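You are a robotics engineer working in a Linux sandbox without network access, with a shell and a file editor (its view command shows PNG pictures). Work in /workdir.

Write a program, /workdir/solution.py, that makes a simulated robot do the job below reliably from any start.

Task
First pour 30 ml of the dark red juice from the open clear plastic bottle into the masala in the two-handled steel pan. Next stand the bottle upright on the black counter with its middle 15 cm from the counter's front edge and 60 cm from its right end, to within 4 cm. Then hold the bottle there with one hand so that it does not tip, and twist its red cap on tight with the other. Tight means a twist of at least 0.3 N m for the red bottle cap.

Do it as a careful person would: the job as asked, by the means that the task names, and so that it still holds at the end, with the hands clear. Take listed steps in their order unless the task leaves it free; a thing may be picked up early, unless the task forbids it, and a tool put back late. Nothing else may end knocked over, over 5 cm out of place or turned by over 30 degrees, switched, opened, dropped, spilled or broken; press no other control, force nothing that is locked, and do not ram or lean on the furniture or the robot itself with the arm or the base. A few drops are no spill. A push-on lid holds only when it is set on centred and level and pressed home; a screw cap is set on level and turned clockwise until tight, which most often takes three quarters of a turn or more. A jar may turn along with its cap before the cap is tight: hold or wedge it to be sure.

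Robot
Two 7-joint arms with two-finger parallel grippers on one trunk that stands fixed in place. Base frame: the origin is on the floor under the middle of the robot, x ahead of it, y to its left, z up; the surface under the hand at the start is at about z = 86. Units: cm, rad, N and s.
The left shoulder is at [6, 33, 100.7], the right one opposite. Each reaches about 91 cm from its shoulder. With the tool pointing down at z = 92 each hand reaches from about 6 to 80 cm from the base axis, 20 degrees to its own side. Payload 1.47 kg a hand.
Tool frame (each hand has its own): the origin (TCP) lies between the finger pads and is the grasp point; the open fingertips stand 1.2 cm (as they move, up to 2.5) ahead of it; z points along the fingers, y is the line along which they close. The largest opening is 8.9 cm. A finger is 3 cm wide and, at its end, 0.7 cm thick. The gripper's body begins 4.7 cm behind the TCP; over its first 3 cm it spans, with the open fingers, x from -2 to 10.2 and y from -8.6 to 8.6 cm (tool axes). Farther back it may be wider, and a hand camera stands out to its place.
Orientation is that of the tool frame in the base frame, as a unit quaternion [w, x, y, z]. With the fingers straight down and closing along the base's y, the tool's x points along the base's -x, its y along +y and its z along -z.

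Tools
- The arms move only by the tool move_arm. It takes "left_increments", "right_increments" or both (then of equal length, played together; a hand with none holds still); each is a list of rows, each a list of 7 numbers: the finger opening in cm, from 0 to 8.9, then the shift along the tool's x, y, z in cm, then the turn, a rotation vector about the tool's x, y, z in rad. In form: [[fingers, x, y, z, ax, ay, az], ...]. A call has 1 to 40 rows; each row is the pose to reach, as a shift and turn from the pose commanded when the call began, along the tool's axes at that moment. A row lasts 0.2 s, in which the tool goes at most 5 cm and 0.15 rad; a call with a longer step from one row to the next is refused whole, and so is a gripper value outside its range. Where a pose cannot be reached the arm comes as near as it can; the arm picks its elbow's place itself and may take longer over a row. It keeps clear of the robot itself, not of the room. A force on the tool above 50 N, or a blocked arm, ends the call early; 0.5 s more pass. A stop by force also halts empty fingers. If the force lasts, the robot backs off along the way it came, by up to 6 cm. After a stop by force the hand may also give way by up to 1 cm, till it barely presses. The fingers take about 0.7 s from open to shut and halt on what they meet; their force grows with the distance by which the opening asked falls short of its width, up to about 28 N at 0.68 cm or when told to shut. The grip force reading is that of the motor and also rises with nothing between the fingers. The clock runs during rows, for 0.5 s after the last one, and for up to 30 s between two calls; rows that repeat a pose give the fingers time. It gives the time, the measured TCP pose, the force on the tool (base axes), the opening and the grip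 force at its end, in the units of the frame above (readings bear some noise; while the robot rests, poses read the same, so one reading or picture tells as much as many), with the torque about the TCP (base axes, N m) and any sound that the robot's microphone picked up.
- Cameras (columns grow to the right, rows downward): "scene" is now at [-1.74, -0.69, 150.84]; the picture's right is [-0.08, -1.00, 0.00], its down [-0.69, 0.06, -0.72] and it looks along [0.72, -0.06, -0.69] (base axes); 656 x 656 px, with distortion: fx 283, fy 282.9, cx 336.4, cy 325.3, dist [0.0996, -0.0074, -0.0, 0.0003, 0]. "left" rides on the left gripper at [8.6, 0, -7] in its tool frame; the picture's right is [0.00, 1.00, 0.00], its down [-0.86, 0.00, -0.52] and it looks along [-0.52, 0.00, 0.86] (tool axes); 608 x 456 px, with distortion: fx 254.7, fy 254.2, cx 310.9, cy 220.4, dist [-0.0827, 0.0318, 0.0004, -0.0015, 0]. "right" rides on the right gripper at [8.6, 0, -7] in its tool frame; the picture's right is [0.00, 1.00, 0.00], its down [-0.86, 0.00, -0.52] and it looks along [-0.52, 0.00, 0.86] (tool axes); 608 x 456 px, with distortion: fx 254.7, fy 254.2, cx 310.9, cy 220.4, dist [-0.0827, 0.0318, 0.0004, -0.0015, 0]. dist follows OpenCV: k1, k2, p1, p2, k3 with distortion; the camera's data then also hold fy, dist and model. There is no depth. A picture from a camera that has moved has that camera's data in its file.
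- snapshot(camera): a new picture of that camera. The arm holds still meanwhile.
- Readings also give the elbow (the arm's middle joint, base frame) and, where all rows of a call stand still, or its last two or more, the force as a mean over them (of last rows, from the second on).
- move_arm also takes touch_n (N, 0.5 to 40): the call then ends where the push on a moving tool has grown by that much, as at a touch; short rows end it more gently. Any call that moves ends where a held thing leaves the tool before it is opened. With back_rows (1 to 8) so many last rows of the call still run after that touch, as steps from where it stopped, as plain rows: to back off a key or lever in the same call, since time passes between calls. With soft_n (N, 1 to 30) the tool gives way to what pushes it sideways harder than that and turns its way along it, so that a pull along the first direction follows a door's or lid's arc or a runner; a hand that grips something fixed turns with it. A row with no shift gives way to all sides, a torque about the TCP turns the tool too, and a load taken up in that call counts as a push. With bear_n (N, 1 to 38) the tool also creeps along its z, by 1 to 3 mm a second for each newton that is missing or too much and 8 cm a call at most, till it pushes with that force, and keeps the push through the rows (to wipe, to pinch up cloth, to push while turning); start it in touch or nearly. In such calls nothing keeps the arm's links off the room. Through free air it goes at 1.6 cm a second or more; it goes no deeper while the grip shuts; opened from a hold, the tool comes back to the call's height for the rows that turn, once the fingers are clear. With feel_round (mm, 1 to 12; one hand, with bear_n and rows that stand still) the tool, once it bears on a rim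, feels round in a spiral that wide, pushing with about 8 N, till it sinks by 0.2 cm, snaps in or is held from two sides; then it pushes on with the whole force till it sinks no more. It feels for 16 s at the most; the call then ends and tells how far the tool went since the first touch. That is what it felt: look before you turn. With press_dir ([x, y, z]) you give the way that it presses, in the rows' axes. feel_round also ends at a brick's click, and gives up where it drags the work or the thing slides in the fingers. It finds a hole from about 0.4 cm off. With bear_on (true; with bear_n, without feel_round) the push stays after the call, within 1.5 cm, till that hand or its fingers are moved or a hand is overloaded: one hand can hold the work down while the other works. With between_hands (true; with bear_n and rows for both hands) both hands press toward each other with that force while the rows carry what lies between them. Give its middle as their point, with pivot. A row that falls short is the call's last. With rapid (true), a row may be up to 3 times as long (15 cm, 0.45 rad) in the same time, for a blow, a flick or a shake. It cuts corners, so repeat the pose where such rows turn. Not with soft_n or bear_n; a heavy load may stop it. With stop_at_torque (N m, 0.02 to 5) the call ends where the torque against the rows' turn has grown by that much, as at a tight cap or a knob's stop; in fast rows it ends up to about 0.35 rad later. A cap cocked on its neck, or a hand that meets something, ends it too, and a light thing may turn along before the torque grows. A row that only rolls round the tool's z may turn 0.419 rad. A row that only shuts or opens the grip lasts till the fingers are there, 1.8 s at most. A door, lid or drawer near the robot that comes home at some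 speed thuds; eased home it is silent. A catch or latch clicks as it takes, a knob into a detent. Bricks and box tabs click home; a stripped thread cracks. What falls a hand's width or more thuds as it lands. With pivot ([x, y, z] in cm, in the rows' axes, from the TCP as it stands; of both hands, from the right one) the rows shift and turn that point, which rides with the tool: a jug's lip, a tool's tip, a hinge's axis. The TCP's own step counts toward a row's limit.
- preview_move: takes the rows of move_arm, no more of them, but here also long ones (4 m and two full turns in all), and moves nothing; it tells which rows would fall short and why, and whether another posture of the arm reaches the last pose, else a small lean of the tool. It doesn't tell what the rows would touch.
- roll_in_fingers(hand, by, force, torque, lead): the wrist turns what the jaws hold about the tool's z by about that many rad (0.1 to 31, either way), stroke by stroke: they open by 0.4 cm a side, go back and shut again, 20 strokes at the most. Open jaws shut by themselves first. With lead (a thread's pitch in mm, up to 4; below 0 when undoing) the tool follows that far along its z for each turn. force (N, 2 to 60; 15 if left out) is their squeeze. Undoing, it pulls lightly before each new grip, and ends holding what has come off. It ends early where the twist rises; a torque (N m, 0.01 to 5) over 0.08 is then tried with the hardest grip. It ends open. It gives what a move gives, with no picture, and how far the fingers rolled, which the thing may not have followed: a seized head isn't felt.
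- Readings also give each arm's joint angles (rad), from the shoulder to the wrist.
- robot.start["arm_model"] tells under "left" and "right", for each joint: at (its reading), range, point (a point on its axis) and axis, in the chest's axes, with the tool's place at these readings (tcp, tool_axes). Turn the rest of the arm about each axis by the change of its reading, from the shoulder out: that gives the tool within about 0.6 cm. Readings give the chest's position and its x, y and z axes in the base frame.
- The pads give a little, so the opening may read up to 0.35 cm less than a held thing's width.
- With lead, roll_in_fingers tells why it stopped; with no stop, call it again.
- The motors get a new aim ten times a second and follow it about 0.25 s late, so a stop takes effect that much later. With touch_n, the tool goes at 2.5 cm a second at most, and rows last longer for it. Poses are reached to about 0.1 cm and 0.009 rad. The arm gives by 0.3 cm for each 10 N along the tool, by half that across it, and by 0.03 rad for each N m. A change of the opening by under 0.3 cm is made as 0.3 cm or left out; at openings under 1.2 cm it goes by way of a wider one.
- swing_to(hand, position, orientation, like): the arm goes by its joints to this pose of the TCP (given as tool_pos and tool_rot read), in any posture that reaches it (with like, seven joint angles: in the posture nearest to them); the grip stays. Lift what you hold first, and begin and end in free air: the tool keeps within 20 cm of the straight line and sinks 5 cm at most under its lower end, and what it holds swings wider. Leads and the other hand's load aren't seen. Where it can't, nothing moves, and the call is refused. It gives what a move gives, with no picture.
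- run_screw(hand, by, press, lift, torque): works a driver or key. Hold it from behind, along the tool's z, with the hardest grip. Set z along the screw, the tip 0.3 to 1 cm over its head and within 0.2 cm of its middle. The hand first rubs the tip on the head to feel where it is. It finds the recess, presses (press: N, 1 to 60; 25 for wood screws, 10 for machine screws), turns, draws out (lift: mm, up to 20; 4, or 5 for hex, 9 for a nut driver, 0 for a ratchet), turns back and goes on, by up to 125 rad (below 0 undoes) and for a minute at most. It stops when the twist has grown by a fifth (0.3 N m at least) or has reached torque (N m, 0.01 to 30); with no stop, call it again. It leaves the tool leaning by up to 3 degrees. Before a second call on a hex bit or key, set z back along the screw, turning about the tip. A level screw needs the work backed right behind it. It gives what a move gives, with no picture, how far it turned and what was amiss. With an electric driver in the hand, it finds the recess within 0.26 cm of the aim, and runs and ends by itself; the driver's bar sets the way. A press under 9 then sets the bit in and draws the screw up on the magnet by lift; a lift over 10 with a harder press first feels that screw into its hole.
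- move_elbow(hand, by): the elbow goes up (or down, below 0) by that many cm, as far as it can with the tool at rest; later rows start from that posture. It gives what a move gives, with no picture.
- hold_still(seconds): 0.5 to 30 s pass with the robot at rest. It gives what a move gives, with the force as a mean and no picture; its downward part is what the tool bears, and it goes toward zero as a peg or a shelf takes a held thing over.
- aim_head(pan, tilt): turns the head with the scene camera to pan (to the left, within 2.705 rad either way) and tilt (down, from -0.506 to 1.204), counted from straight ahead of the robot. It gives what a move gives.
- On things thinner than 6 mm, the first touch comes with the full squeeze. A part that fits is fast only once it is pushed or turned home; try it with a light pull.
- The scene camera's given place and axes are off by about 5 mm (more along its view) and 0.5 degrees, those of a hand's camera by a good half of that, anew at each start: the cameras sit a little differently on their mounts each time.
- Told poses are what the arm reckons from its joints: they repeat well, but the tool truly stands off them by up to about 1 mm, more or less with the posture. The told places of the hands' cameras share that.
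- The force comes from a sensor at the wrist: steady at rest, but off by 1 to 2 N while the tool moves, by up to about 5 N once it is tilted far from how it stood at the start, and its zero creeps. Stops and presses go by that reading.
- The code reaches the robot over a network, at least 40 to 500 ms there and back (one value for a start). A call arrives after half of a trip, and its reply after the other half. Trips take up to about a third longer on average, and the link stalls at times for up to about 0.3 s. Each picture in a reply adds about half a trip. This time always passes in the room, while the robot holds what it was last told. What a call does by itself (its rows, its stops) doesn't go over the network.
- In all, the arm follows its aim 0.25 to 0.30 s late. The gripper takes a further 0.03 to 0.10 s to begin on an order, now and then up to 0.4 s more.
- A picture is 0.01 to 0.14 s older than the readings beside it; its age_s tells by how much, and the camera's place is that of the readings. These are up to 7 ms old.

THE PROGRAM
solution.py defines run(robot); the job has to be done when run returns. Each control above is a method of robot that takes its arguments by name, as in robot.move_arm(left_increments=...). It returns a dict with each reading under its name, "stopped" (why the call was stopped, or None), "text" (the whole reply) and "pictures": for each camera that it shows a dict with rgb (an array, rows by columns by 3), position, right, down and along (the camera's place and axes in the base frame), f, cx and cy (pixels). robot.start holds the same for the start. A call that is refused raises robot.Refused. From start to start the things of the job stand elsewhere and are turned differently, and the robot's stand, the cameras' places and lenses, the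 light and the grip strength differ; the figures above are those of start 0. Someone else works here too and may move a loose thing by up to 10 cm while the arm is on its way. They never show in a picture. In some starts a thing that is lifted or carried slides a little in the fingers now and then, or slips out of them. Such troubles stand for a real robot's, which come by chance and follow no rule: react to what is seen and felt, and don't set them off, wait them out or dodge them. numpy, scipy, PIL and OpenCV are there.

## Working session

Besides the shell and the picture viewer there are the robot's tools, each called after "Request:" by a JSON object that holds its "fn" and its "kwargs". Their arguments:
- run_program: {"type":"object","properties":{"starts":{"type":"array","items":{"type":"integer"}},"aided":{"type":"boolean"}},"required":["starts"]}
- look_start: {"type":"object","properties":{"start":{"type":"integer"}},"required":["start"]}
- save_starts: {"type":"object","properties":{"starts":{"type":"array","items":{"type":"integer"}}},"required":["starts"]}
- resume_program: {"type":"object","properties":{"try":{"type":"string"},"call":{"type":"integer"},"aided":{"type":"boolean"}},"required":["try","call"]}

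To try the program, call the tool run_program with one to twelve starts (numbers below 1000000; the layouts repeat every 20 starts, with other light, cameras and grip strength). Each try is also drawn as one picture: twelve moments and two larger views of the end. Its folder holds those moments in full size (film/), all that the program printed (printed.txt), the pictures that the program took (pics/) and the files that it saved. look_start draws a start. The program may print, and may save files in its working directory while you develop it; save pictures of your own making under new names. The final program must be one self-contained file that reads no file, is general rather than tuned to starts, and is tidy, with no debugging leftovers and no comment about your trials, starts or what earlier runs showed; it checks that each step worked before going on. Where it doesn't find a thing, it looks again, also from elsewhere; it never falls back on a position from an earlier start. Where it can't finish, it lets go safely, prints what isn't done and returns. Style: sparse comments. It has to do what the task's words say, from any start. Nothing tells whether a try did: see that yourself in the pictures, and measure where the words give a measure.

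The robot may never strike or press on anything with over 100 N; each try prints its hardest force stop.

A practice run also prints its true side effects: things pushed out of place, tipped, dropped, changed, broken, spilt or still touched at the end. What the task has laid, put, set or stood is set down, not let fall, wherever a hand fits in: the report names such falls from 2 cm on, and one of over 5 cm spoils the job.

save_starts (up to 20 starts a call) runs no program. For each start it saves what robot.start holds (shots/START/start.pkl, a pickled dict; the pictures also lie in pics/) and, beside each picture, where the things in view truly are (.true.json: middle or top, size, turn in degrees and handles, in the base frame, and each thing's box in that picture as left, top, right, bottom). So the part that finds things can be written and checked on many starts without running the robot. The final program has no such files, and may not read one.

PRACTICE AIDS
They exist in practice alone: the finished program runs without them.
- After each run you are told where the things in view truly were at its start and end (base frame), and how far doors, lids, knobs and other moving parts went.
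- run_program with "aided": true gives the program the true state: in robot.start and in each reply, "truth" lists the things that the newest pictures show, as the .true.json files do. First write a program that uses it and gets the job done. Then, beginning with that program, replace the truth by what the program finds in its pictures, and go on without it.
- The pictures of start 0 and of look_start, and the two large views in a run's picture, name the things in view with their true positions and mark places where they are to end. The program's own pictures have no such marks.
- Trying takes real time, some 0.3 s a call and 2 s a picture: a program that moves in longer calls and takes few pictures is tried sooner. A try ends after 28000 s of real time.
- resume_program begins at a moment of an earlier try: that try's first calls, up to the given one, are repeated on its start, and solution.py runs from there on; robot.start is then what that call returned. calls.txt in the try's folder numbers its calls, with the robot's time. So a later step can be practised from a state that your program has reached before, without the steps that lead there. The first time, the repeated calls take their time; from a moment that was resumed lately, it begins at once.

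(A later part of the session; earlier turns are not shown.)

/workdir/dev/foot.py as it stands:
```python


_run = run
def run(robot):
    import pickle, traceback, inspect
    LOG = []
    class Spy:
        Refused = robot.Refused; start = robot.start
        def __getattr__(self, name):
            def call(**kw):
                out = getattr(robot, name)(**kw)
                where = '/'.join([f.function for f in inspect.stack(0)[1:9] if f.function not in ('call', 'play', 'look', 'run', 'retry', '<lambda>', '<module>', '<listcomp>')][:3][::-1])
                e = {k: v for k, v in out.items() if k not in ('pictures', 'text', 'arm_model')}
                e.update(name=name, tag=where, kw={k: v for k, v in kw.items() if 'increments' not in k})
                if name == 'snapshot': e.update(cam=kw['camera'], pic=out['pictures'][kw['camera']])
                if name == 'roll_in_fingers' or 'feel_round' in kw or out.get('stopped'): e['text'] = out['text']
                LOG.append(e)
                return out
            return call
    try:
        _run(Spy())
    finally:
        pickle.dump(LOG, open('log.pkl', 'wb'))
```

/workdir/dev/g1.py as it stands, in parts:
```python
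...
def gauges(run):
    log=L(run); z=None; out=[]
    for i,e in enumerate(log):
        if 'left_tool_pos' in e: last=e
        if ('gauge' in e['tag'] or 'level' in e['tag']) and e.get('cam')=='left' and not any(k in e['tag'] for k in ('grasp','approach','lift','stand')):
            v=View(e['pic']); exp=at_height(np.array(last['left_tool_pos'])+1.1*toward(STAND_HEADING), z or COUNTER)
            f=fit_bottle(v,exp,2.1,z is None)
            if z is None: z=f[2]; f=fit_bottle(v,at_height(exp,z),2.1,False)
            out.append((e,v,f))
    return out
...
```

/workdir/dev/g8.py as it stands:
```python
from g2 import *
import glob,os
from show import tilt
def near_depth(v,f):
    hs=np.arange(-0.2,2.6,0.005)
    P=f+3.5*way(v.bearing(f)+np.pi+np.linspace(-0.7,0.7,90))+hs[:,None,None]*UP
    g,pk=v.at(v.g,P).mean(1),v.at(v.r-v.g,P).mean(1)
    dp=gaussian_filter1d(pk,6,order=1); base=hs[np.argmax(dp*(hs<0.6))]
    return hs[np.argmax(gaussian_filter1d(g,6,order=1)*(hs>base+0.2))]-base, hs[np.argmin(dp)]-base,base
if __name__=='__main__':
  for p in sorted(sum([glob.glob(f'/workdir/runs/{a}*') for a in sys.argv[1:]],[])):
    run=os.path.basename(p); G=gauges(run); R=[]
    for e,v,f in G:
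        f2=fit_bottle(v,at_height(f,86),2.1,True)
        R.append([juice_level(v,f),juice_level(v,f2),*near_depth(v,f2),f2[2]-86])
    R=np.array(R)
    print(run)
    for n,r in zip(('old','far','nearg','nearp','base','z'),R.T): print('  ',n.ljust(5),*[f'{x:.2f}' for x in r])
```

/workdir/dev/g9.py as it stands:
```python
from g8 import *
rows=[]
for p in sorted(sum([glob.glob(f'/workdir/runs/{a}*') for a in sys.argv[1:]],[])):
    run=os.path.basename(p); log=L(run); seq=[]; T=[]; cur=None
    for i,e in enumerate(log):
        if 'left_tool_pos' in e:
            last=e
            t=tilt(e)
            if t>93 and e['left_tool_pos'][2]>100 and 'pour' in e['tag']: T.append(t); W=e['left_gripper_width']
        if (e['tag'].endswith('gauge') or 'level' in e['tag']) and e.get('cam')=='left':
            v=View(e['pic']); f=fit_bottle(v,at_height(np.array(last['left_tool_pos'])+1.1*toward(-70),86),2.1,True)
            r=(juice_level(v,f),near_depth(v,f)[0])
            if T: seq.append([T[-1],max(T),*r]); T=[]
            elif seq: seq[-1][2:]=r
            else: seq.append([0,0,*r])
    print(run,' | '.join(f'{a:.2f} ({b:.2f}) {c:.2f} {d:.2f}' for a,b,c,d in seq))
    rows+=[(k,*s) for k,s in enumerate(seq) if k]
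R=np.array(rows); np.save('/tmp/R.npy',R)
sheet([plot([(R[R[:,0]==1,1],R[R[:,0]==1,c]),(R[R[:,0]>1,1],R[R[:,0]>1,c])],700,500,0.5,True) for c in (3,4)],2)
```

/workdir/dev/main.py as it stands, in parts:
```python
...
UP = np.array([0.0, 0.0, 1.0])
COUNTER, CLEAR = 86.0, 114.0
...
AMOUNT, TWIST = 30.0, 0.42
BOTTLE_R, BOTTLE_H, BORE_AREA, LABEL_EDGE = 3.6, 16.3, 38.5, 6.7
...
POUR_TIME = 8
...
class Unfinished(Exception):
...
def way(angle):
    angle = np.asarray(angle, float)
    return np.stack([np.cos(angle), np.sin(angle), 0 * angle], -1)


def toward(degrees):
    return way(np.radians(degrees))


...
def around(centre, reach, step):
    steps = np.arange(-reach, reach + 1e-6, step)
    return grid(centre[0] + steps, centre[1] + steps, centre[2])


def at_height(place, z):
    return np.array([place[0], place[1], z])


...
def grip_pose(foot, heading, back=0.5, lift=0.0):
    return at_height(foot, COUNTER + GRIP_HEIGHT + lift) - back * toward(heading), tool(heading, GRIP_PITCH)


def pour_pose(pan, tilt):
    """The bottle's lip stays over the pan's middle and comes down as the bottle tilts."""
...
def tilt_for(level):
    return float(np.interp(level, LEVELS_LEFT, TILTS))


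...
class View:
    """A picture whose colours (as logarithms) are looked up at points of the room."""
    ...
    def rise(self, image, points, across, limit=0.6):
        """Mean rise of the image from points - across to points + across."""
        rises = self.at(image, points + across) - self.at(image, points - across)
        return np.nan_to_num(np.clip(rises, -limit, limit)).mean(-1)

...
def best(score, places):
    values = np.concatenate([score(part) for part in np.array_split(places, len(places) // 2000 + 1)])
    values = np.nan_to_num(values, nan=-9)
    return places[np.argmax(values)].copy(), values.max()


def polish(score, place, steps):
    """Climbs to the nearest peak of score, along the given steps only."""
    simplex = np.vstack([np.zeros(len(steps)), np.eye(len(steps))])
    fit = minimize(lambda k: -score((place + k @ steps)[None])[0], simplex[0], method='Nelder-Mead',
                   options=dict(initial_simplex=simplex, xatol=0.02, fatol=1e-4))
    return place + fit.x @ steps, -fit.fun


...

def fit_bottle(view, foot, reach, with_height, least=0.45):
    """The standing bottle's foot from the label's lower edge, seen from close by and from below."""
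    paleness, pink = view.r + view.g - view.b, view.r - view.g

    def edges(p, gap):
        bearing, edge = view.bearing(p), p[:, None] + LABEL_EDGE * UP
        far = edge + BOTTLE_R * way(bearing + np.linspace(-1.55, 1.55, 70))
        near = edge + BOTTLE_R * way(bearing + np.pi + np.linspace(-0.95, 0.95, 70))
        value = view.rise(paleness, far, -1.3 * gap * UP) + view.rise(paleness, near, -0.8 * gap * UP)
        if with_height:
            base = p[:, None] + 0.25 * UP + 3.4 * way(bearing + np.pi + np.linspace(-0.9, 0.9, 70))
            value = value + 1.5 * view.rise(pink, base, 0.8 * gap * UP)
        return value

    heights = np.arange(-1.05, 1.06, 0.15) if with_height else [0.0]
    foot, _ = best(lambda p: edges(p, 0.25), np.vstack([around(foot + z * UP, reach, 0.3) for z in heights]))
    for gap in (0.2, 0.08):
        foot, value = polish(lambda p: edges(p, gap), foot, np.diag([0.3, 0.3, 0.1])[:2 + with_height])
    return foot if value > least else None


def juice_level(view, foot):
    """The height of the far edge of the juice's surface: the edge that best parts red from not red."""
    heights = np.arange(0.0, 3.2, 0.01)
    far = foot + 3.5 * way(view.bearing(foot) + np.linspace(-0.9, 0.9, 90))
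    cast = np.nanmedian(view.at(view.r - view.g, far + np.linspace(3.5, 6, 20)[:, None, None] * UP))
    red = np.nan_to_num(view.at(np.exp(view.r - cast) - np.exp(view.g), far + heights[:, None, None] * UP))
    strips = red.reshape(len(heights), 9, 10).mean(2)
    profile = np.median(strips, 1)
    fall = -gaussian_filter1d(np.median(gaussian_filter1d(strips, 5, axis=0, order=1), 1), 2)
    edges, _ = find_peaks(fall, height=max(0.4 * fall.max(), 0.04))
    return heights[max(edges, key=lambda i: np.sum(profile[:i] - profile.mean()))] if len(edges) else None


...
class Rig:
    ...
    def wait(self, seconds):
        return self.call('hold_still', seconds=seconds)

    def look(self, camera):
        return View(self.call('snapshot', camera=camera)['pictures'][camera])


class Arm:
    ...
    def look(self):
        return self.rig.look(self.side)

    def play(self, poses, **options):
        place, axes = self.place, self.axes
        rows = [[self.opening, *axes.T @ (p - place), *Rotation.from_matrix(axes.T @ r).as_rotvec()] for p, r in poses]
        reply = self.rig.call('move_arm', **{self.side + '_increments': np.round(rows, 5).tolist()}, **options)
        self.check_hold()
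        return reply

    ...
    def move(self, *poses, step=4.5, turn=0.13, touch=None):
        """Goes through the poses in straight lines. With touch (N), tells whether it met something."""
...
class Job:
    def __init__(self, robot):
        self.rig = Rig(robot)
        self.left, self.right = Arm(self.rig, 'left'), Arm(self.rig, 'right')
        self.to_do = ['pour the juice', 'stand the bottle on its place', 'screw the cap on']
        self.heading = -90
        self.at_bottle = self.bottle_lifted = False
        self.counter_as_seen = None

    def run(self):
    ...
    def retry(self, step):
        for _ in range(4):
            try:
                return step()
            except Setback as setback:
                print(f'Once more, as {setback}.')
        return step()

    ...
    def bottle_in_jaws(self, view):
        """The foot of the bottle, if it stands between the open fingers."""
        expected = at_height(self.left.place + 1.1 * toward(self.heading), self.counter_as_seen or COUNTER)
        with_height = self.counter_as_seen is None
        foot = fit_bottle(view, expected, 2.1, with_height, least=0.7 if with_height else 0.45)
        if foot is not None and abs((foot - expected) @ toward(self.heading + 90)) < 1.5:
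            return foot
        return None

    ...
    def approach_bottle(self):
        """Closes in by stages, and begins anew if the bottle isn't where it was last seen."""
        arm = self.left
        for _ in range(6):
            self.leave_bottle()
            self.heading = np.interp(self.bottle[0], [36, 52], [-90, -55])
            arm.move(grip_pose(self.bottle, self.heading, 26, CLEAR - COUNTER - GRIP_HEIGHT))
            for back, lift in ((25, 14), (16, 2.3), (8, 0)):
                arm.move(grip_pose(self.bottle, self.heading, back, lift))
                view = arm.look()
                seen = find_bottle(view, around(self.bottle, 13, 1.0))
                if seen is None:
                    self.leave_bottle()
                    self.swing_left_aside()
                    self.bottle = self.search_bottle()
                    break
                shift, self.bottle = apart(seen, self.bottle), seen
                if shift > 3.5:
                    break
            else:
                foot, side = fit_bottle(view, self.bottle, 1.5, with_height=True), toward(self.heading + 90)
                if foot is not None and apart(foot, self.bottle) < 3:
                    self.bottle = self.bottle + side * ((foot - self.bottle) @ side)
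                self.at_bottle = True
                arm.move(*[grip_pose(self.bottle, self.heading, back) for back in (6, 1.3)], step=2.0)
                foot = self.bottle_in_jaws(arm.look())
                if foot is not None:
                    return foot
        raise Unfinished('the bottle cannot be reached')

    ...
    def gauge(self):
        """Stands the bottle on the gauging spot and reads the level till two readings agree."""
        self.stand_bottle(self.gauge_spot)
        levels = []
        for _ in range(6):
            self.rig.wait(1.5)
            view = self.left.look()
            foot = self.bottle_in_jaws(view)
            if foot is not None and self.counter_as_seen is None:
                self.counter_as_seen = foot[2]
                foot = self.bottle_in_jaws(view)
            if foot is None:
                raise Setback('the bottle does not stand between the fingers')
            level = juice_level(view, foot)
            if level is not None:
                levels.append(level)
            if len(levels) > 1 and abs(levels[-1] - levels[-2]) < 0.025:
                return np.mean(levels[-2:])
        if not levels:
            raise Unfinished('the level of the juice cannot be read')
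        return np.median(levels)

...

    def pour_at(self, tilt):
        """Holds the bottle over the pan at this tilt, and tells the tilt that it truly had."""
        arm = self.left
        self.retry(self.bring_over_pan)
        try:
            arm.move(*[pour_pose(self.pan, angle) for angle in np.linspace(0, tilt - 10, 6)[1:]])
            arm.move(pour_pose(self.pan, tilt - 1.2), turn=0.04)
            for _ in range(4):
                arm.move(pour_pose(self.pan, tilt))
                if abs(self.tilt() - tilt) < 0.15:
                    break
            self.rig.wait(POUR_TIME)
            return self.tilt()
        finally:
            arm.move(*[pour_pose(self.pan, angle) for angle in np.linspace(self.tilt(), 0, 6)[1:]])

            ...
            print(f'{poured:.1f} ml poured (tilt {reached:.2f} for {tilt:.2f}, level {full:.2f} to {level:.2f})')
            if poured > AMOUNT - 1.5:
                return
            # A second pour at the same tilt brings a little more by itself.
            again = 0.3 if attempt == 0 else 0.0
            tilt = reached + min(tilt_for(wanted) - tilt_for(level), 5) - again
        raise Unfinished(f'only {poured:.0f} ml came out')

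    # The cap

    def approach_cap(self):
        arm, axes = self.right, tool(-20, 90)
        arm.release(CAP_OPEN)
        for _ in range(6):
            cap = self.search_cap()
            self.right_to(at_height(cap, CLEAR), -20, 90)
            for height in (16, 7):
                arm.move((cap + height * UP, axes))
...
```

View /tmp/a.png

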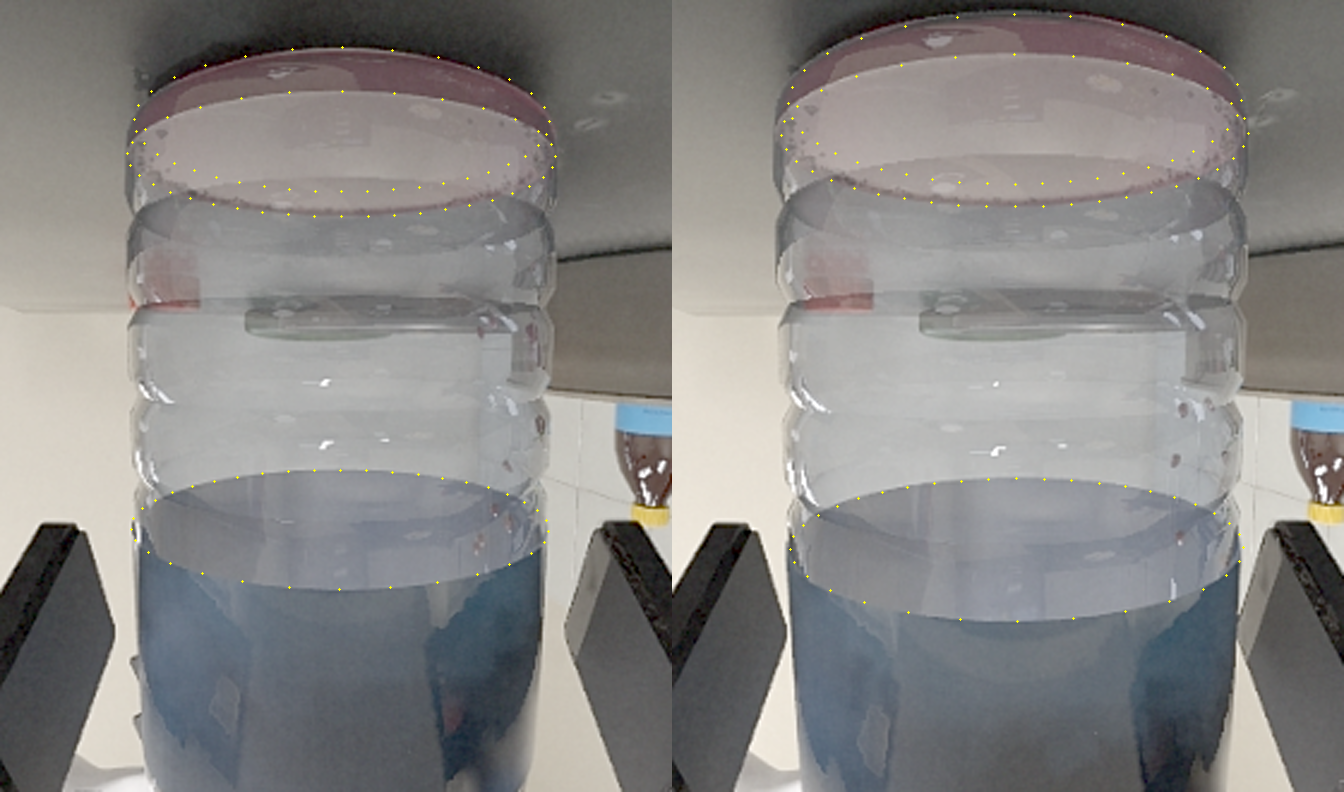

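```bash
cd /workdir/dev; cat > e9.py <<'E'

def run(robot):
    job = Job(robot); arm = job.left
    foot = np.array([43.95, 10.4, 86])
    for back in (2.5, 2.0, 1.5, 1.0, 0.6, 0.2, -0.2, -0.6, 1.0):
        arm.move(grip_pose(foot, -70, back), step=1)
        job.rig.wait(1)
        r = robot.snapshot(camera='left'); v = View(r['pictures']['left'])
        f = fit_bottle(v, foot, 2.1, True)
        t = [x for x in r['truth'] if x['name'] == 'clear bottle'][0]
        print(back, arm.place, f.round(2), juice_level(v, f), t['centre'], t['tilt'], t['foot_top_z'], job.rig.readings['left_ft_force'])
E
cat main.py e9.py foot.py > ../solution.py
```

```text
(no output)
```

Request:
{"fn": "resume_program", "kwargs": {"try": "012_start1111", "call": 50, "aided": true}}

```text
start 1111: the program ran to its end; ended at 107 s after 27 calls; force stops 0; side effects: none; picture: runs/016_start1111/film.png
truly, at the start (base frame, cm): clear bottle middle [43.3, 7.2, 94.1], turned -7.0 degrees; kadai pan middle [72.4, 21.0, 90.8], turned -90.0 degrees; granite counter top [43.0, 20.0, 86.0], turned -90.0 degrees; red bottle cap middle [43.0, -17.0, 86.9], turned -90.0 degrees
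truly, at the end (base frame, cm): clear bottle middle [44.1, 9.8, 94.1], turned 0.0 degrees; kadai pan middle [72.4, 21.0, 90.8], turned -90.0 degrees; cumin cup middle [61.3, 0.0, 88.5], turned -90.0 degrees; mustard cup middle [65.2, 4.9, 88.5], turned -90.0 degrees; garam masala cup middle [63.5, -5.8, 88.5], turned -90.0 degrees; chilli cup middle [67.4, -0.9, 88.5], turned -90.0 degrees; round spice box middle [67.4, -0.9, 89.0], turned -90.0 degrees; red bottle cap middle [43.0, -17.0, 86.9], turned -90.0 degrees; coriander cup middle [71.3, 3.9, 88.5], turned -90.0 degrees; black pepper cup middle [69.6, -6.7, 88.4], turned -90.0 degrees; turmeric cup middle [73.5, -1.9, 88.5], turned -90.0 degrees; spice spoon middle [73.7, -3.1, 90.7], turned -110.0 degrees; blue work mat middle [78.4, 26.7, 86.1], turned -90.0 degrees; spice box lid middle [62.6, -25.1, 87.4], turned -90.0 degrees; cucumber middle [61.6, -43.7, 87.7], turned -83.0 degrees; large fish steak middle [78.9, 32.5, 87.2]
2.5 [43.05 12.75 94.71] [44.08 10.21 86.1 ] 0.89 [44.1, 9.8, 94.1] 0 [86.0, 102.3] [-0.5, -0.2, 0.1]
2.0 [43.3  12.29 94.69] [44.1  10.21 86.09] 0.88 [44.1, 9.8, 94.1] 0 [86.0, 102.3] [-0.8, -0.1, 0.4]
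1.5 [43.4  11.86 94.69] [44.07 10.18 86.07] 0.87 [44.1, 9.8, 94.1] 0 [86.0, 102.3] [-0.7, 0.1, 0.5]
1.0 [43.62 11.32 94.72] [44.05 10.19 86.1 ] 0.88 [44.1, 9.8, 94.1] 0 [86.0, 102.3] [-0.5, 0.3, 0.1]
0.6 [43.77 10.94 94.72] [44.05 10.18 86.07] 0.88 [44.1, 9.8, 94.1] 0 [86.0, 102.3] [-0.6, -0.4, 0.3]
0.2 [43.86 10.59 94.69] [44.08 10.18 86.08] 0.88 [44.1, 9.8, 94.1] 0 [86.0, 102.3] [-0.4, 0.1, 0.3]
-0.2 [43.94 10.17 94.71] [44.03 10.18 86.08] 0.87 [44.1, 9.8, 94.1] 0 [86.0, 102.3] [-0.7, 0.0, 0.5]
-0.6 [44.24  9.84 94.7 ] [44.09 10.15 86.07] 0.87 [44.1, 9.8, 94.1] 0 [86.0, 102.3] [-0.7, 0.3, 0.3]
1.0 [43.54 11.39 94.68] [44.07 10.2  86.09] 0.88 [44.1, 9.8, 94.1] 0 [86.0, 102.3] [-0.8, 0.0, 0.3]
```

```bash
cd /workdir/dev; cp main.py main_v2.py; python - <<'E'
s=open('main.py').read()
def rep(a,b):
    global s
    assert s.count(a)==1,(s.count(a),a)
    s=s.replace(a,b)
a=s.index("def fit_bottle("); b=s.index("def juice_level(")
s=s[:a]+'''def fit_bottle(view, foot, reach, least):
    """The standing bottle's foot from the lower edges of its label and its juice, seen from close by."""
    paleness, pink = view.r + view.g - view.b, view.r - view.g

    def edges(p, gap):
        bearing, label = view.bearing(p), p[:, None] + LABEL_EDGE * UP
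        near, far = way(bearing + np.pi + np.linspace(-0.92, 0.92, 70)), way(bearing + np.linspace(-1.55, 1.55, 70))
        return (view.rise(paleness, label + BOTTLE_R * far, -1.3 * gap * UP)
                + view.rise(paleness, label + BOTTLE_R * near, -0.8 * gap * UP)
                + view.rise(pink, p[:, None] + 0.25 * UP + 3.4 * near, 0.8 * gap * UP) * 1.5)

    places = np.vstack([around(foot + z * UP, reach, 0.3) for z in np.arange(-1.05, 1.06, 0.15)])
    foot, _ = best(lambda p: edges(p, 0.25), places)
    for gap in (0.2, 0.08):
        foot, value = polish(lambda p: edges(p, gap), foot, np.diag([0.3, 0.3, 0.1]))
    return foot if value > least else None


'''+s[b:]
rep("""        expected = at_height(self.left.place + 1.1 * toward(self.heading), self.counter_as_seen or COUNTER)
        with_height = self.counter_as_seen is None
        foot = fit_bottle(view, expected, 2.1, with_height, least=0.7 if with_height else 0.45)
""","""        expected = at_height(self.left.place + 1.1 * toward(self.heading), COUNTER)
        foot = fit_bottle(view, expected, 2.1, least=0.7)
""")
rep("fit_bottle(view, self.bottle, 1.5, with_height=True)","fit_bottle(view, self.bottle, 1.5, least=0.45)")
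rep("        self.counter_as_seen = None\n","")
rep("""            if foot is not None and self.counter_as_seen is None:
                self.counter_as_seen = foot[2]
                foot = self.bottle_in_jaws(view)
""","")
a=s.index("    def pour_at(self"); b=s.index("    # The cap\n")
s=s[:a]+'''    def swing_bottle(self, tilt):
        self.left.move(*[pour_pose(self.pan, angle) for angle in np.linspace(self.tilt(), tilt, 6)[1:]])

    def ease_bottle(self, tilt, rows):
        """Tilts with a soft start and end, so that the juice does not slosh."""
        shares = (1 - np.cos(np.linspace(0, np.pi, rows + 1)[1:])) / 2
        start = self.tilt()
        self.left.play([pour_pose(self.pan, start + share * (tilt - start)) for share in shares])

    def pour_at(self, tilt):
        """Holds the bottle over the pan at this tilt, and tells the tilt that it truly had."""
        self.retry(self.bring_over_pan)
        try:
            self.swing_bottle(tilt - 14)
            self.rig.wait(1.5)
            self.ease_bottle(tilt - 1.3, rows=15)
            self.left.move(pour_pose(self.pan, tilt))
            self.rig.wait(POUR_TIME)
            self.left.look()  # DEBUG
            reached = self.tilt()
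            self.ease_bottle(tilt - 14, rows=8)
            return reached
        finally:
            self.swing_bottle(0)

    def pour(self):
        """Pours a little short, reads the level, and tops up."""
        full = self.retry(self.gauge)
        aim = tilt = tilt_for(full - (AMOUNT - 0.7) / BORE_AREA)
        for _ in range(7):
            reached = self.pour_at(tilt)
            level = self.retry(self.gauge)
            poured = (full - level) * BORE_AREA
            print(f'{poured:.1f} ml poured (tilt {reached:.2f} for {tilt:.2f}, level {full:.2f} to {level:.2f})')
            if poured > AMOUNT - 2:
                return
            # Part of a shortfall is chance, so only part of it is made up for.
            tilt = max(tilt, reached) + np.clip(0.7 * (aim - tilt_for(level)), 0.3, 5)
        raise Unfinished(f'only {poured:.0f} ml came out')

'''+s[b:]
open('main.py','w').write(s)
s=open('g1.py').read().replace("2.1,z is None","2.1,0.7").replace("            if z is None: z=f[2]; f=fit_bottle(v,at_height(exp,z),2.1,False)\n",""); open('g1.py','w').write(s)
s=open('g9.py').read().replace("2.1,True","2.1,0.7"); open('g9.py','w').write(s)
E
cat main.py foot.py > ../solution.py; python g9.py 011_start2
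```

```text
011_start20 0.00 (0.00) 1.50 1.20 | 102.14 (102.14) 0.70 0.36/workdir/dev/logs.py:25: RuntimeWarning: invalid value encountered in divide
  P=np.stack([(np.array(x)-x0)/(x1-x0)*(w-1),(h-12)-(np.nan_to_num(np.array(y),nan=y0)-y0)/(y1-y0)*(h-16)],-1)
/workdir/dev/logs.py:27: RuntimeWarning: invalid value encountered in cast
  for q in P: cv2.circle(im,tuple(q.astype(int)),3,COL[k%8],-1)
Traceback (most recent call last):
  File "/workdir/dev/g9.py", line 19, in <module>
    sheet([plot([(R[R[:,0]==1,1],R[R[:,0]==1,c]),(R[R[:,0]>1,1],R[R[:,0]>1,c])],700,500,0.5,True) for c in (3,4)],2)
           ~~~~^^^^^^^^^^^^^^^^^^^^^^^^^^^^^^^^^^^^^^^^^^^^^^^^^^^^^^^^^^^^^^^^^^^^^^^^^^^^^^^^^^
  File "/workdir/dev/logs.py", line 27, in plot
    for q in P: cv2.circle(im,tuple(q.astype(int)),3,COL[k%8],-1)
                ~~~~~~~~~~^^^^^^^^^^^^^^^^^^^^^^^^^^^^^^^^^^^^^^^
cv2.error: OpenCV(4.12.0) :-1: error: (-5:Bad argument) in function 'circle'
> Overload resolution failed:
>  - Can't parse 'center'. Sequence item with index 0 has a wrong type
>  - Can't parse 'center'. Sequence item with index 0 has a wrong type
```

Request:
{"fn": "run_program", "kwargs": {"starts": [1313,1414,1515,1616,1717,1818,1919,2020,2121,2222,2323,2424]}}

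```text
start 1313: the program ran to its end; ended at 180 s after 106 calls; force stops 0; side effects: none; picture: runs/017_start1313/film.png
truly, at the start (base frame, cm): clear bottle middle [38.2, 14.9, 94.1], turned -177.0 degrees; kadai pan middle [72.4, 26.0, 90.8], turned -90.0 degrees; granite counter top [43.0, 25.0, 86.0], turned -90.0 degrees; red bottle cap middle [43.0, -12.0, 86.9], turned -90.0 degrees; cumin cup middle [61.3, 5.0, 88.5], turned -90.0 degrees; mustard cup middle [65.2, 9.9, 88.5], turned -90.0 degrees
truly, at the end (base frame, cm): clear bottle middle [44.2, 2.2, 94.1], turned -174.0 degrees; kadai pan middle [72.4, 26.0, 90.8], turned -90.0 degrees; granite counter top [43.0, 25.0, 86.0], turned -90.0 degrees; red bottle cap middle [44.2, 2.2, 101.8], turned -49.0 degrees; cumin cup middle [61.3, 5.0, 88.5], turned -90.0 degrees; mustard cup middle [65.2, 9.9, 88.5], turned -90.0 degrees; garam masala cup middle [63.5, -0.8, 88.5], turned -90.0 degrees; chilli cup middle [67.4, 4.1, 88.5], turned -90.0 degrees; round spice box middle [67.4, 4.1, 89.0], turned -90.0 degrees; cucumber middle [61.6, -38.7, 87.7], turned -83.0 degrees; coriander cup middle [71.3, 8.9, 88.5], turned -90.0 degrees; spice box lid middle [62.6, -20.1, 87.4], turned -90.0 degrees; black pepper cup middle [69.6, -1.7, 88.4], turned -90.0 degrees; spice spoon middle [73.7, 1.9, 90.7], turned -110.0 degrees; turmeric cup middle [73.5, 3.1, 88.5], turned -90.0 degrees
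31.4 ml poured (tilt 100.76 for 100.19, level 1.69 to 0.88)
turned 5.92 True [ 44.25517714   1.9591463  102.12492484] [ 44.21177594   2.26105153 101.7208676 ]

start 1414: the program ran to its end; ended at 207 s after 105 calls; force stops 0; side effects: none; picture: runs/017_start1414/film.png
truly, at the start (base frame, cm): clear bottle middle [32.8, 3.3, 94.1], turned 12.0 degrees; kadai pan middle [67.4, 16.0, 90.8], turned -90.0 degrees; granite counter top [38.0, 15.0, 86.0], turned -90.0 degrees; red bottle cap middle [38.0, -22.0, 86.9], turned -90.0 degrees; cumin cup middle [56.3, -5.0, 88.5], turned -90.0 degrees; garam masala cup middle [58.5, -10.8, 88.5], turned -90.0 degrees; chilli cup middle [62.4, -5.9, 88.5], turned -90.0 degrees; mustard cup middle [60.2, -0.1, 88.5], turned -90.0 degrees; round spice box middle [62.4, -5.9, 89.0], turned -90.0 degrees; black pepper cup middle [64.6, -11.7, 88.4], turned -90.0 degrees; spice box lid middle [57.6, -30.1, 87.4], turned -90.0 degrees; spice spoon middle [68.7, -8.1, 90.7], turned -110.0 degrees; coriander cup middle [66.3, -1.1, 88.5], turned -90.0 degrees; turmeric cup middle [68.5, -6.9, 88.5], turned -90.0 degrees
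truly, at the end (base frame, cm): clear bottle middle [39.3, -7.9, 94.1], turned 35.0 degrees; kadai pan middle [67.4, 16.0, 90.8], turned -90.0 degrees; granite counter top [38.0, 15.0, 86.0], turned -90.0 degrees; red bottle cap middle [39.3, -7.9, 101.8], turned -41.0 degrees; cumin cup middle [56.3, -5.0, 88.5], turned -90.0 degrees; mustard cup middle [60.2, -0.1, 88.5], turned -90.0 degrees; spice box lid middle [57.6, -30.1, 87.4], turned -90.0 degrees; garam masala cup middle [58.5, -10.8, 88.5], turned -90.0 degrees; chilli cup middle [62.4, -5.9, 88.5], turned -90.0 degrees; round spice box middle [62.4, -5.9, 89.0], turned -90.0 degrees; cucumber middle [56.6, -48.7, 87.7], turned -83.0 degrees; coriander cup middle [66.3, -1.1, 88.5], turned -90.0 degrees; black pepper cup middle [64.6, -11.7, 88.4], turned -90.0 degrees; spice spoon middle [68.7, -8.1, 90.7], turned -110.0 degrees; turmeric cup middle [68.5, -6.9, 88.5], turned -90.0 degrees; yellow bottle cap middle [82.3, -27.0, 105.7], turned -15.0 degrees
30.6 ml poured (tilt 100.17 for 99.74, level 1.75 to 0.95)
turned 6.11 True [ 39.26754132  -7.97898914 102.07737161] [ 39.27244877  -7.83430138 101.7482198 ]

start 1515: the program ran to its end; ended at 193 s after 105 calls; force stops 0; side effects: none; picture: runs/017_start1515/film.png
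truly, at the start (base frame, cm): clear bottle middle [49.4, 6.4, 94.1], turned -32.0 degrees; kadai pan middle [72.4, 16.0, 90.8], turned -90.0 degrees; granite counter top [43.0, 15.0, 86.0], turned -90.0 degrees; red bottle cap middle [43.0, -22.0, 86.9], turned -90.0 degrees
truly, at the end (base frame, cm): clear bottle middle [44.0, -6.6, 94.1], turned -41.0 degrees; kadai pan middle [72.4, 16.0, 90.8], turned -90.0 degrees; granite counter top [43.0, 15.0, 86.0], turned -90.0 degrees; red bottle cap middle [44.0, -6.6, 101.8], turned -45.0 degrees; cumin cup middle [61.3, -5.0, 88.5], turned -90.0 degrees; mustard cup middle [65.2, -0.1, 88.5], turned -90.0 degrees; garam masala cup middle [63.5, -10.8, 88.5], turned -90.0 degrees; chilli cup middle [67.4, -5.9, 88.5], turned -90.0 degrees; round spice box middle [67.4, -5.9, 89.0], turned -90.0 degrees; spice box lid middle [62.6, -30.1, 87.4], turned -90.0 degrees; coriander cup middle [71.3, -1.1, 88.5], turned -90.0 degrees; black pepper cup middle [69.6, -11.7, 88.4], turned -90.0 degrees; cucumber middle [61.6, -48.7, 87.7], turned -83.0 degrees; spice spoon middle [73.7, -8.1, 90.7], turned -110.0 degrees; turmeric cup middle [73.5, -6.9, 88.5], turned -90.0 degrees
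31.8 ml poured (tilt 100.36 for 100.06, level 1.71 to 0.89)
turned 6.07 True [ 43.99149397  -6.73856897 102.14715186] [ 44.22949466  -6.56616308 101.76549757]

start 1616: the program ran to its end; ended at 210 s after 106 calls; force stops 0; side effects: none; picture: runs/017_start1616/film.png
truly, at the start (base frame, cm): clear bottle middle [32.2, 9.0, 94.1], turned -174.0 degrees; kadai pan middle [72.4, 16.0, 90.8], turned -90.0 degrees; granite counter top [43.0, 15.0, 86.0], turned -90.0 degrees; red bottle cap middle [43.0, -22.0, 86.9], turned -90.0 degrees; cumin cup middle [61.3, -5.0, 88.5], turned -90.0 degrees; garam masala cup middle [63.5, -10.8, 88.5], turned -90.0 degrees; mustard cup middle [65.2, -0.1, 88.5], turned -90.0 degrees
truly, at the end (base frame, cm): clear bottle middle [43.7, -7.1, 94.1], turned -154.0 degrees; kadai pan middle [72.4, 16.0, 90.8], turned -90.0 degrees; granite counter top [43.0, 15.0, 86.0], turned -90.0 degrees; red bottle cap middle [43.7, -7.1, 101.8], turned -45.0 degrees; cumin cup middle [61.3, -5.0, 88.5], turned -90.0 degrees; mustard cup middle [65.2, -0.1, 88.5], turned -90.0 degrees; garam masala cup middle [63.5, -10.8, 88.5], turned -90.0 degrees; chilli cup middle [67.4, -5.9, 88.5], turned -90.0 degrees; round spice box middle [67.4, -5.9, 89.0], turned -90.0 degrees; spice box lid middle [62.6, -30.1, 87.4], turned -90.0 degrees; coriander cup middle [71.3, -1.1, 88.5], turned -90.0 degrees; cucumber middle [61.6, -48.7, 87.7], turned -83.0 degrees; black pepper cup middle [69.6, -11.7, 88.4], turned -90.0 degrees; spice spoon middle [73.7, -8.1, 90.7], turned -110.0 degrees; turmeric cup middle [73.5, -6.9, 88.5], turned -90.0 degrees
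30.8 ml poured (tilt 99.90 for 99.52, level 1.77 to 0.97)
turned 6.11 True [ 43.57500891  -7.02853263 102.15690327] [ 43.63356989  -7.18337975 101.77284415]

start 1717: the program ran to its end; ended at 203 s after 110 calls; force stops 0; side effects: none; picture: runs/017_start1717/film.png
truly, at the start (base frame, cm): clear bottle middle [32.7, -5.7, 94.1], turned 9.0 degrees; kadai pan middle [72.4, 21.0, 90.8], turned -90.0 degrees; granite counter top [43.0, 20.0, 86.0], turned -90.0 degrees; red bottle cap middle [43.0, -17.0, 86.9], turned -90.0 degrees; cumin cup middle [61.3, 0.0, 88.5], turned -90.0 degrees; mustard cup middle [65.2, 4.9, 88.5], turned -90.0 degrees
truly, at the end (base frame, cm): clear bottle middle [44.0, -2.3, 94.1], turned 34.0 degrees; kadai pan middle [72.4, 21.0, 90.8], turned -90.0 degrees; granite counter top [43.0, 20.0, 86.0], turned -90.0 degrees; red bottle cap middle [44.0, -2.3, 101.8], turned -43.0 degrees; cumin cup middle [61.3, 0.0, 88.5], turned -90.0 degrees; mustard cup middle [65.2, 4.9, 88.5], turned -90.0 degrees; garam masala cup middle [63.5, -5.8, 88.5], turned -90.0 degrees; chilli cup middle [67.4, -0.9, 88.5], turned -90.0 degrees; round spice box middle [67.4, -0.9, 89.0], turned -90.0 degrees; spice box lid middle [62.6, -25.1, 87.4], turned -90.0 degrees; cucumber middle [61.6, -43.7, 87.7], turned -83.0 degrees; coriander cup middle [71.3, 3.9, 88.5], turned -90.0 degrees; black pepper cup middle [69.6, -6.7, 88.4], turned -90.0 degrees; spice spoon middle [73.7, -3.1, 90.7], turned -110.0 degrees; turmeric cup middle [73.5, -1.9, 88.5], turned -90.0 degrees
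29.3 ml poured (tilt 101.46 for 101.50, level 1.55 to 0.79)
turned 6.49 True [ 44.09764362  -2.31669972 102.06583578] [ 43.87122906  -2.29198362 101.74840045]

start 1818: the program ran to its end; ended at 184 s after 109 calls; force stops 0; side effects: none; picture: runs/017_start1818/film.png
truly, at the start (base frame, cm): clear bottle middle [48.6, 17.8, 94.1], turned 127.0 degrees; kadai pan middle [77.4, 26.0, 90.8], turned -90.0 degrees; granite counter top [48.0, 25.0, 86.0], turned -90.0 degrees; red bottle cap middle [48.0, -12.0, 86.9], turned -90.0 degrees; garam masala cup middle [68.5, -0.8, 88.5], turned -90.0 degrees; cumin cup middle [66.3, 5.1, 88.5], turned -90.0 degrees; spice box lid middle [67.6, -20.1, 87.4], turned -90.0 degrees
truly, at the end (base frame, cm): clear bottle middle [48.2, 3.9, 94.1], turned 125.0 degrees; kadai pan middle [77.4, 26.0, 90.8], turned -90.0 degrees; granite counter top [48.0, 25.0, 86.0], turned -90.0 degrees; red bottle cap middle [48.2, 3.9, 101.8], turned -39.0 degrees; cumin cup middle [66.3, 5.1, 88.5], turned -90.0 degrees; garam masala cup middle [68.5, -0.8, 88.5], turned -90.0 degrees; mustard cup middle [70.2, 9.9, 88.5], turned -90.0 degrees; chilli cup middle [72.4, 4.1, 88.5], turned -90.0 degrees; round spice box middle [72.4, 4.1, 89.0], turned -90.0 degrees; black pepper cup middle [74.6, -1.7, 88.4], turned -90.0 degrees; coriander cup middle [76.3, 8.9, 88.5], turned -90.0 degrees; spice spoon middle [78.7, 1.9, 90.7], turned -110.0 degrees; turmeric cup middle [78.5, 3.1, 88.5], turned -90.0 degrees; spice box lid middle [67.6, -20.1, 87.4], turned -90.0 degrees
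29.5 ml poured (tilt 101.54 for 101.18, level 1.58 to 0.82)
turned 5.92 True [ 48.12104472   3.87621962 102.12599919] [ 48.05846439   3.72645439 101.75335931]
Stopped, as the right hand cannot reach [ 48.   4. 116.]. Not done: screw the cap on.
While drawing back: the right hand cannot reach [ 42. -32. 120.].

start 1919: the program ran to its end; ended at 186 s after 106 calls; force stops 0; side effects: none; picture: runs/017_start1919/film.png
truly, at the start (base frame, cm): clear bottle middle [35.7, -6.0, 94.1], turned 41.0 degrees; kadai pan middle [72.4, 21.0, 90.8], turned -90.0 degrees; granite counter top [43.0, 20.0, 86.0], turned -90.0 degrees; red bottle cap middle [43.0, -17.0, 86.9], turned -90.0 degrees; spice box lid middle [62.6, -25.1, 87.4], turned -90.0 degrees; garam masala cup middle [63.5, -5.8, 88.5], turned -90.0 degrees; cucumber middle [61.6, -43.7, 87.7], turned -83.0 degrees; cumin cup middle [61.3, 0.0, 88.5], turned -90.0 degrees; black pepper cup middle [69.6, -6.7, 88.4], turned -90.0 degrees; chilli cup middle [67.4, -0.9, 88.5], turned -90.0 degrees; round spice box middle [67.4, -0.9, 89.0], turned -90.0 degrees
truly, at the end (base frame, cm): clear bottle middle [44.2, -2.4, 94.1], turned 64.0 degrees; kadai pan middle [72.4, 21.0, 90.8], turned -90.0 degrees; granite counter top [43.0, 20.0, 86.0], turned -90.0 degrees; red bottle cap middle [44.2, -2.4, 101.8], turned -42.0 degrees; cumin cup middle [61.3, 0.0, 88.5], turned -90.0 degrees; mustard cup middle [65.2, 4.9, 88.5], turned -90.0 degrees; garam masala cup middle [63.5, -5.8, 88.5], turned -90.0 degrees; chilli cup middle [67.4, -0.9, 88.5], turned -90.0 degrees; round spice box middle [67.4, -0.9, 89.0], turned -90.0 degrees; spice box lid middle [62.6, -25.1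, 87.4], turned -90.0 degrees; cucumber middle [61.6, -43.7, 87.7], turned -83.0 degrees; coriander cup middle [71.3, 3.9, 88.5], turned -90.0 degrees; black pepper cup middle [69.6, -6.7, 88.4], turned -90.0 degrees; spice spoon middle [73.7, -3.1, 90.7], turned -110.0 degrees; turmeric cup middle [73.5, -1.9, 88.5], turned -90.0 degrees
28.1 ml poured (tilt 101.22 for 101.27, level 1.58 to 0.84)
turned 6.11 True [ 44.20111117  -2.3299477  102.13791524] [ 44.00476665  -2.44453037 101.75662498]

start 2020: the program ran to its end; ended at 196 s after 104 calls; force stops 0; side effects: none; picture: runs/017_start2020/film.png
truly, at the start (base frame, cm): clear bottle middle [36.8, 10.9, 94.1], turned -131.0 degrees; kadai pan middle [72.4, 21.0, 90.8], turned -90.0 degrees; granite counter top [43.0, 20.0, 86.0], turned -90.0 degrees; red bottle cap middle [43.0, -17.0, 86.9], turned -90.0 degrees; cumin cup middle [61.3, 0.0, 88.5], turned -90.0 degrees; garam masala cup middle [63.5, -5.8, 88.5], turned -90.0 degrees; spice box lid middle [62.6, -25.1, 87.4], turned -90.0 degrees; chilli cup middle [67.4, -0.9, 88.5], turned -90.0 degrees; round spice box middle [67.4, -0.9, 89.0], turned -90.0 degrees; mustard cup middle [65.2, 4.9, 88.5], turned -90.0 degrees; black pepper cup middle [69.6, -6.7, 88.4], turned -90.0 degrees
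truly, at the end (base frame, cm): clear bottle middle [44.1, -2.2, 94.1], turned -114.0 degrees; kadai pan middle [72.4, 21.0, 90.8], turned -90.0 degrees; granite counter top [43.0, 20.0, 86.0], turned -90.0 degrees; red bottle cap middle [44.1, -2.2, 101.8], turned -46.0 degrees; cumin cup middle [61.3, 0.0, 88.5], turned -90.0 degrees; mustard cup middle [65.2, 4.9, 88.5], turned -90.0 degrees; garam masala cup middle [63.5, -5.8, 88.5], turned -90.0 degrees; chilli cup middle [67.4, -0.9, 88.5], turned -90.0 degrees; round spice box middle [67.4, -0.9, 89.0], turned -90.0 degrees; spice box lid middle [62.6, -25.1, 87.4], turned -90.0 degrees; cucumber middle [61.6, -43.7, 87.7], turned -83.0 degrees; coriander cup middle [71.3, 3.9, 88.5], turned -90.0 degrees; black pepper cup middle [69.6, -6.8, 88.4], turned -90.0 degrees; spice spoon middle [73.7, -3.1, 90.7], turned -110.0 degrees; turmeric cup middle [73.5, -1.9, 88.5], turned -90.0 degrees
30.4 ml poured (tilt 101.10 for 100.87, level 1.62 to 0.83)
turned 6.11 True [ 44.10099498  -2.30894637 102.04779868] [ 44.06086613  -2.12086636 101.7184104 ]

start 2121: the program ran to its end; ended at 281 s after 129 calls; force stops 0; side effects: none; picture: runs/017_start2121/film.png
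truly, at the start (base frame, cm): clear bottle middle [44.1, 11.9, 94.1], turned -38.0 degrees; kadai pan middle [72.4, 26.0, 90.8], turned -90.0 degrees; granite counter top [43.0, 25.0, 86.0], turned -90.0 degrees; red bottle cap middle [43.0, -12.0, 86.9], turned -90.0 degrees; cumin cup middle [61.3, 5.0, 88.5], turned -90.0 degrees; mustard cup middle [65.2, 9.9, 88.5], turned -90.0 degrees
truly, at the end (base frame, cm): clear bottle middle [43.9, 1.6, 94.1], turned -26.0 degrees; kadai pan middle [72.4, 26.0, 90.8], turned -90.0 degrees; granite counter top [43.0, 25.0, 86.0], turned -90.0 degrees; red bottle cap middle [43.9, 1.6, 101.8], turned -46.0 degrees; cumin cup middle [61.3, 5.0, 88.5], turned -90.0 degrees; mustard cup middle [65.2, 9.9, 88.5], turned -90.0 degrees; garam masala cup middle [63.5, -0.8, 88.5], turned -90.0 degrees; chilli cup middle [67.4, 4.1, 88.5], turned -90.0 degrees; cucumber middle [61.6, -38.7, 87.7], turned -83.0 degrees; round spice box middle [67.4, 4.1, 89.0], turned -90.0 degrees; coriander cup middle [71.3, 8.9, 88.5], turned -90.0 degrees; spice box lid middle [62.6, -20.1, 87.4], turned -90.0 degrees; black pepper cup middle [69.6, -1.8, 88.4], turned -90.0 degrees; spice spoon middle [73.7, 1.9, 90.7], turned -110.0 degrees; turmeric cup middle [73.5, 3.1, 88.5], turned -90.0 degrees
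27.9 ml poured (tilt 101.86 for 101.72, level 1.52 to 0.80)
30.2 ml poured (tilt 101.99 for 102.16, level 1.52 to 0.74)
turned 6.34 True [ 43.82661612   1.569604   102.12215423] [ 43.94621517   1.40981139 101.7555174 ]

start 2222: the program ran to its end; ended at 188 s after 104 calls; force stops 0; side effects: none; picture: runs/017_start2222/film.png
truly, at the start (base frame, cm): clear bottle middle [37.6, 4.4, 94.1], turned 154.0 degrees; kadai pan middle [77.4, 21.0, 90.8], turned -90.0 degrees; granite counter top [48.0, 20.0, 86.0], turned -90.0 degrees; red bottle cap middle [48.0, -17.0, 86.9], turned -90.0 degrees
truly, at the end (base frame, cm): clear bottle middle [48.5, -2.6, 94.1], turned 157.0 degrees; kadai pan middle [77.4, 21.0, 90.8], turned -90.0 degrees; granite counter top [48.0, 20.0, 86.0], turned -90.0 degrees; red bottle cap middle [48.5, -2.6, 101.8], turned -47.0 degrees; cumin cup middle [66.3, 0.1, 88.5], turned -90.0 degrees; mustard cup middle [70.2, 4.9, 88.5], turned -90.0 degrees; garam masala cup middle [68.5, -5.8, 88.5], turned -90.0 degrees; chilli cup middle [72.4, -0.9, 88.5], turned -90.0 degrees; round spice box middle [72.4, -0.9, 89.0], turned -90.0 degrees; coriander cup middle [76.3, 3.9, 88.5], turned -90.0 degrees; black pepper cup middle [74.6, -6.7, 88.4], turned -90.0 degrees; spice spoon middle [78.7, -3.1, 90.7], turned -110.0 degrees; spice box lid middle [67.6, -25.1, 87.4], turned -90.0 degrees; cucumber middle [66.6, -43.7, 87.7], turned -83.0 degrees; turmeric cup middle [78.5, -1.9, 88.5], turned -90.0 degrees
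31.6 ml poured (tilt 100.01 for 99.83, level 1.73 to 0.92)
turned 6.07 True [ 48.50992109  -2.71108908 102.15311154] [ 48.61837869  -2.51823616 101.79235692]

start 2323: the program ran to its end; ended at 182 s after 107 calls; force stops 0; side effects: none; picture: runs/017_start2323/film.png
truly, at the start (base frame, cm): clear bottle middle [45.0, 10.6, 94.1], turned 173.0 degrees; kadai pan middle [67.4, 16.0, 90.8], turned -90.0 degrees; granite counter top [38.0, 15.0, 86.0], turned -90.0 degrees; red bottle cap middle [38.0, -22.0, 86.9], turned -90.0 degrees; cumin cup middle [56.3, -4.9, 88.5], turned -90.0 degrees; garam masala cup middle [58.5, -10.8, 88.5], turned -90.0 degrees
truly, at the end (base frame, cm): clear bottle middle [39.2, -7.5, 94.1], turned -175.0 degrees; kadai pan middle [67.4, 16.0, 90.8], turned -90.0 degrees; granite counter top [38.0, 15.0, 86.0], turned -90.0 degrees; red bottle cap middle [39.2, -7.5, 101.7], turned -43.0 degrees; cumin cup middle [56.3, -4.9, 88.5], turned -90.0 degrees; mustard cup middle [60.2, -0.1, 88.5], turned -90.0 degrees; garam masala cup middle [58.5, -10.8, 88.5], turned -90.0 degrees; spice box lid middle [57.6, -30.1, 87.4], turned -90.0 degrees; chilli cup middle [62.4, -5.9, 88.5], turned -90.0 degrees; round spice box middle [62.4, -5.9, 89.0], turned -90.0 degrees; cucumber middle [56.6, -48.7, 87.7], turned -83.0 degrees; coriander cup middle [66.3, -1.1, 88.5], turned -90.0 degrees; black pepper cup middle [64.6, -11.7, 88.4], turned -90.0 degrees; spice spoon middle [68.7, -8.1, 90.7], turned -110.0 degrees; turmeric cup middle [68.5, -6.9, 88.5], turned -90.0 degrees; yellow bottle cap middle [82.3, -27.0, 105.7], turned -15.0 degrees
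29.5 ml poured (tilt 102.11 for 101.86, level 1.51 to 0.74)
turned 6.06 True [ 39.13479497  -7.50326902 102.15770157] [ 39.31405807  -7.53497621 101.78114887]

start 2424: the program ran to its end; ended at 278 s after 151 calls; force stops 0; side effects: none; picture: runs/017_start2424/film.png
truly, at the start (base frame, cm): clear bottle middle [36.7, -7.2, 94.1], turned -88.0 degrees; kadai pan middle [77.4, 16.0, 90.8], turned -90.0 degrees; granite counter top [48.0, 15.0, 86.0], turned -90.0 degrees; red bottle cap middle [48.0, -22.0, 86.9], turned -90.0 degrees
truly, at the end (base frame, cm): clear bottle middle [48.9, -7.1, 94.1], turned -84.0 degrees; kadai pan middle [77.4, 16.0, 90.8], turned -90.0 degrees; granite counter top [48.0, 15.0, 86.0], turned -90.0 degrees; red bottle cap middle [48.9, -7.1, 101.8], turned -49.0 degrees; cumin cup middle [66.3, -5.0, 88.5], turned -90.0 degrees; mustard cup middle [70.2, -0.1, 88.5], turned -90.0 degrees; garam masala cup middle [68.5, -10.8, 88.5], turned -90.0 degrees; chilli cup middle [72.4, -5.9, 88.5], turned -90.0 degrees; round spice box middle [72.4, -5.9, 89.0], turned -90.0 degrees; coriander cup middle [76.3, -1.1, 88.5], turned -90.0 degrees; black pepper cup middle [74.6, -11.7, 88.4], turned -90.0 degrees; spice spoon middle [78.7, -8.1, 90.7], turned -110.0 degrees; spice box lid middle [67.6, -30.1, 87.4], turned -90.0 degrees; turmeric cup middle [78.5, -6.9, 88.5], turned -90.0 degrees; cucumber middle [66.6, -48.7, 87.7], turned -83.0 degrees
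30.0 ml poured (tilt 100.98 for 100.82, level 1.62 to 0.84)
turned 5.83 True [ 49.02866363  -7.41996459 102.10332096] [ 49.21823726  -7.26481165 101.72826576]
```

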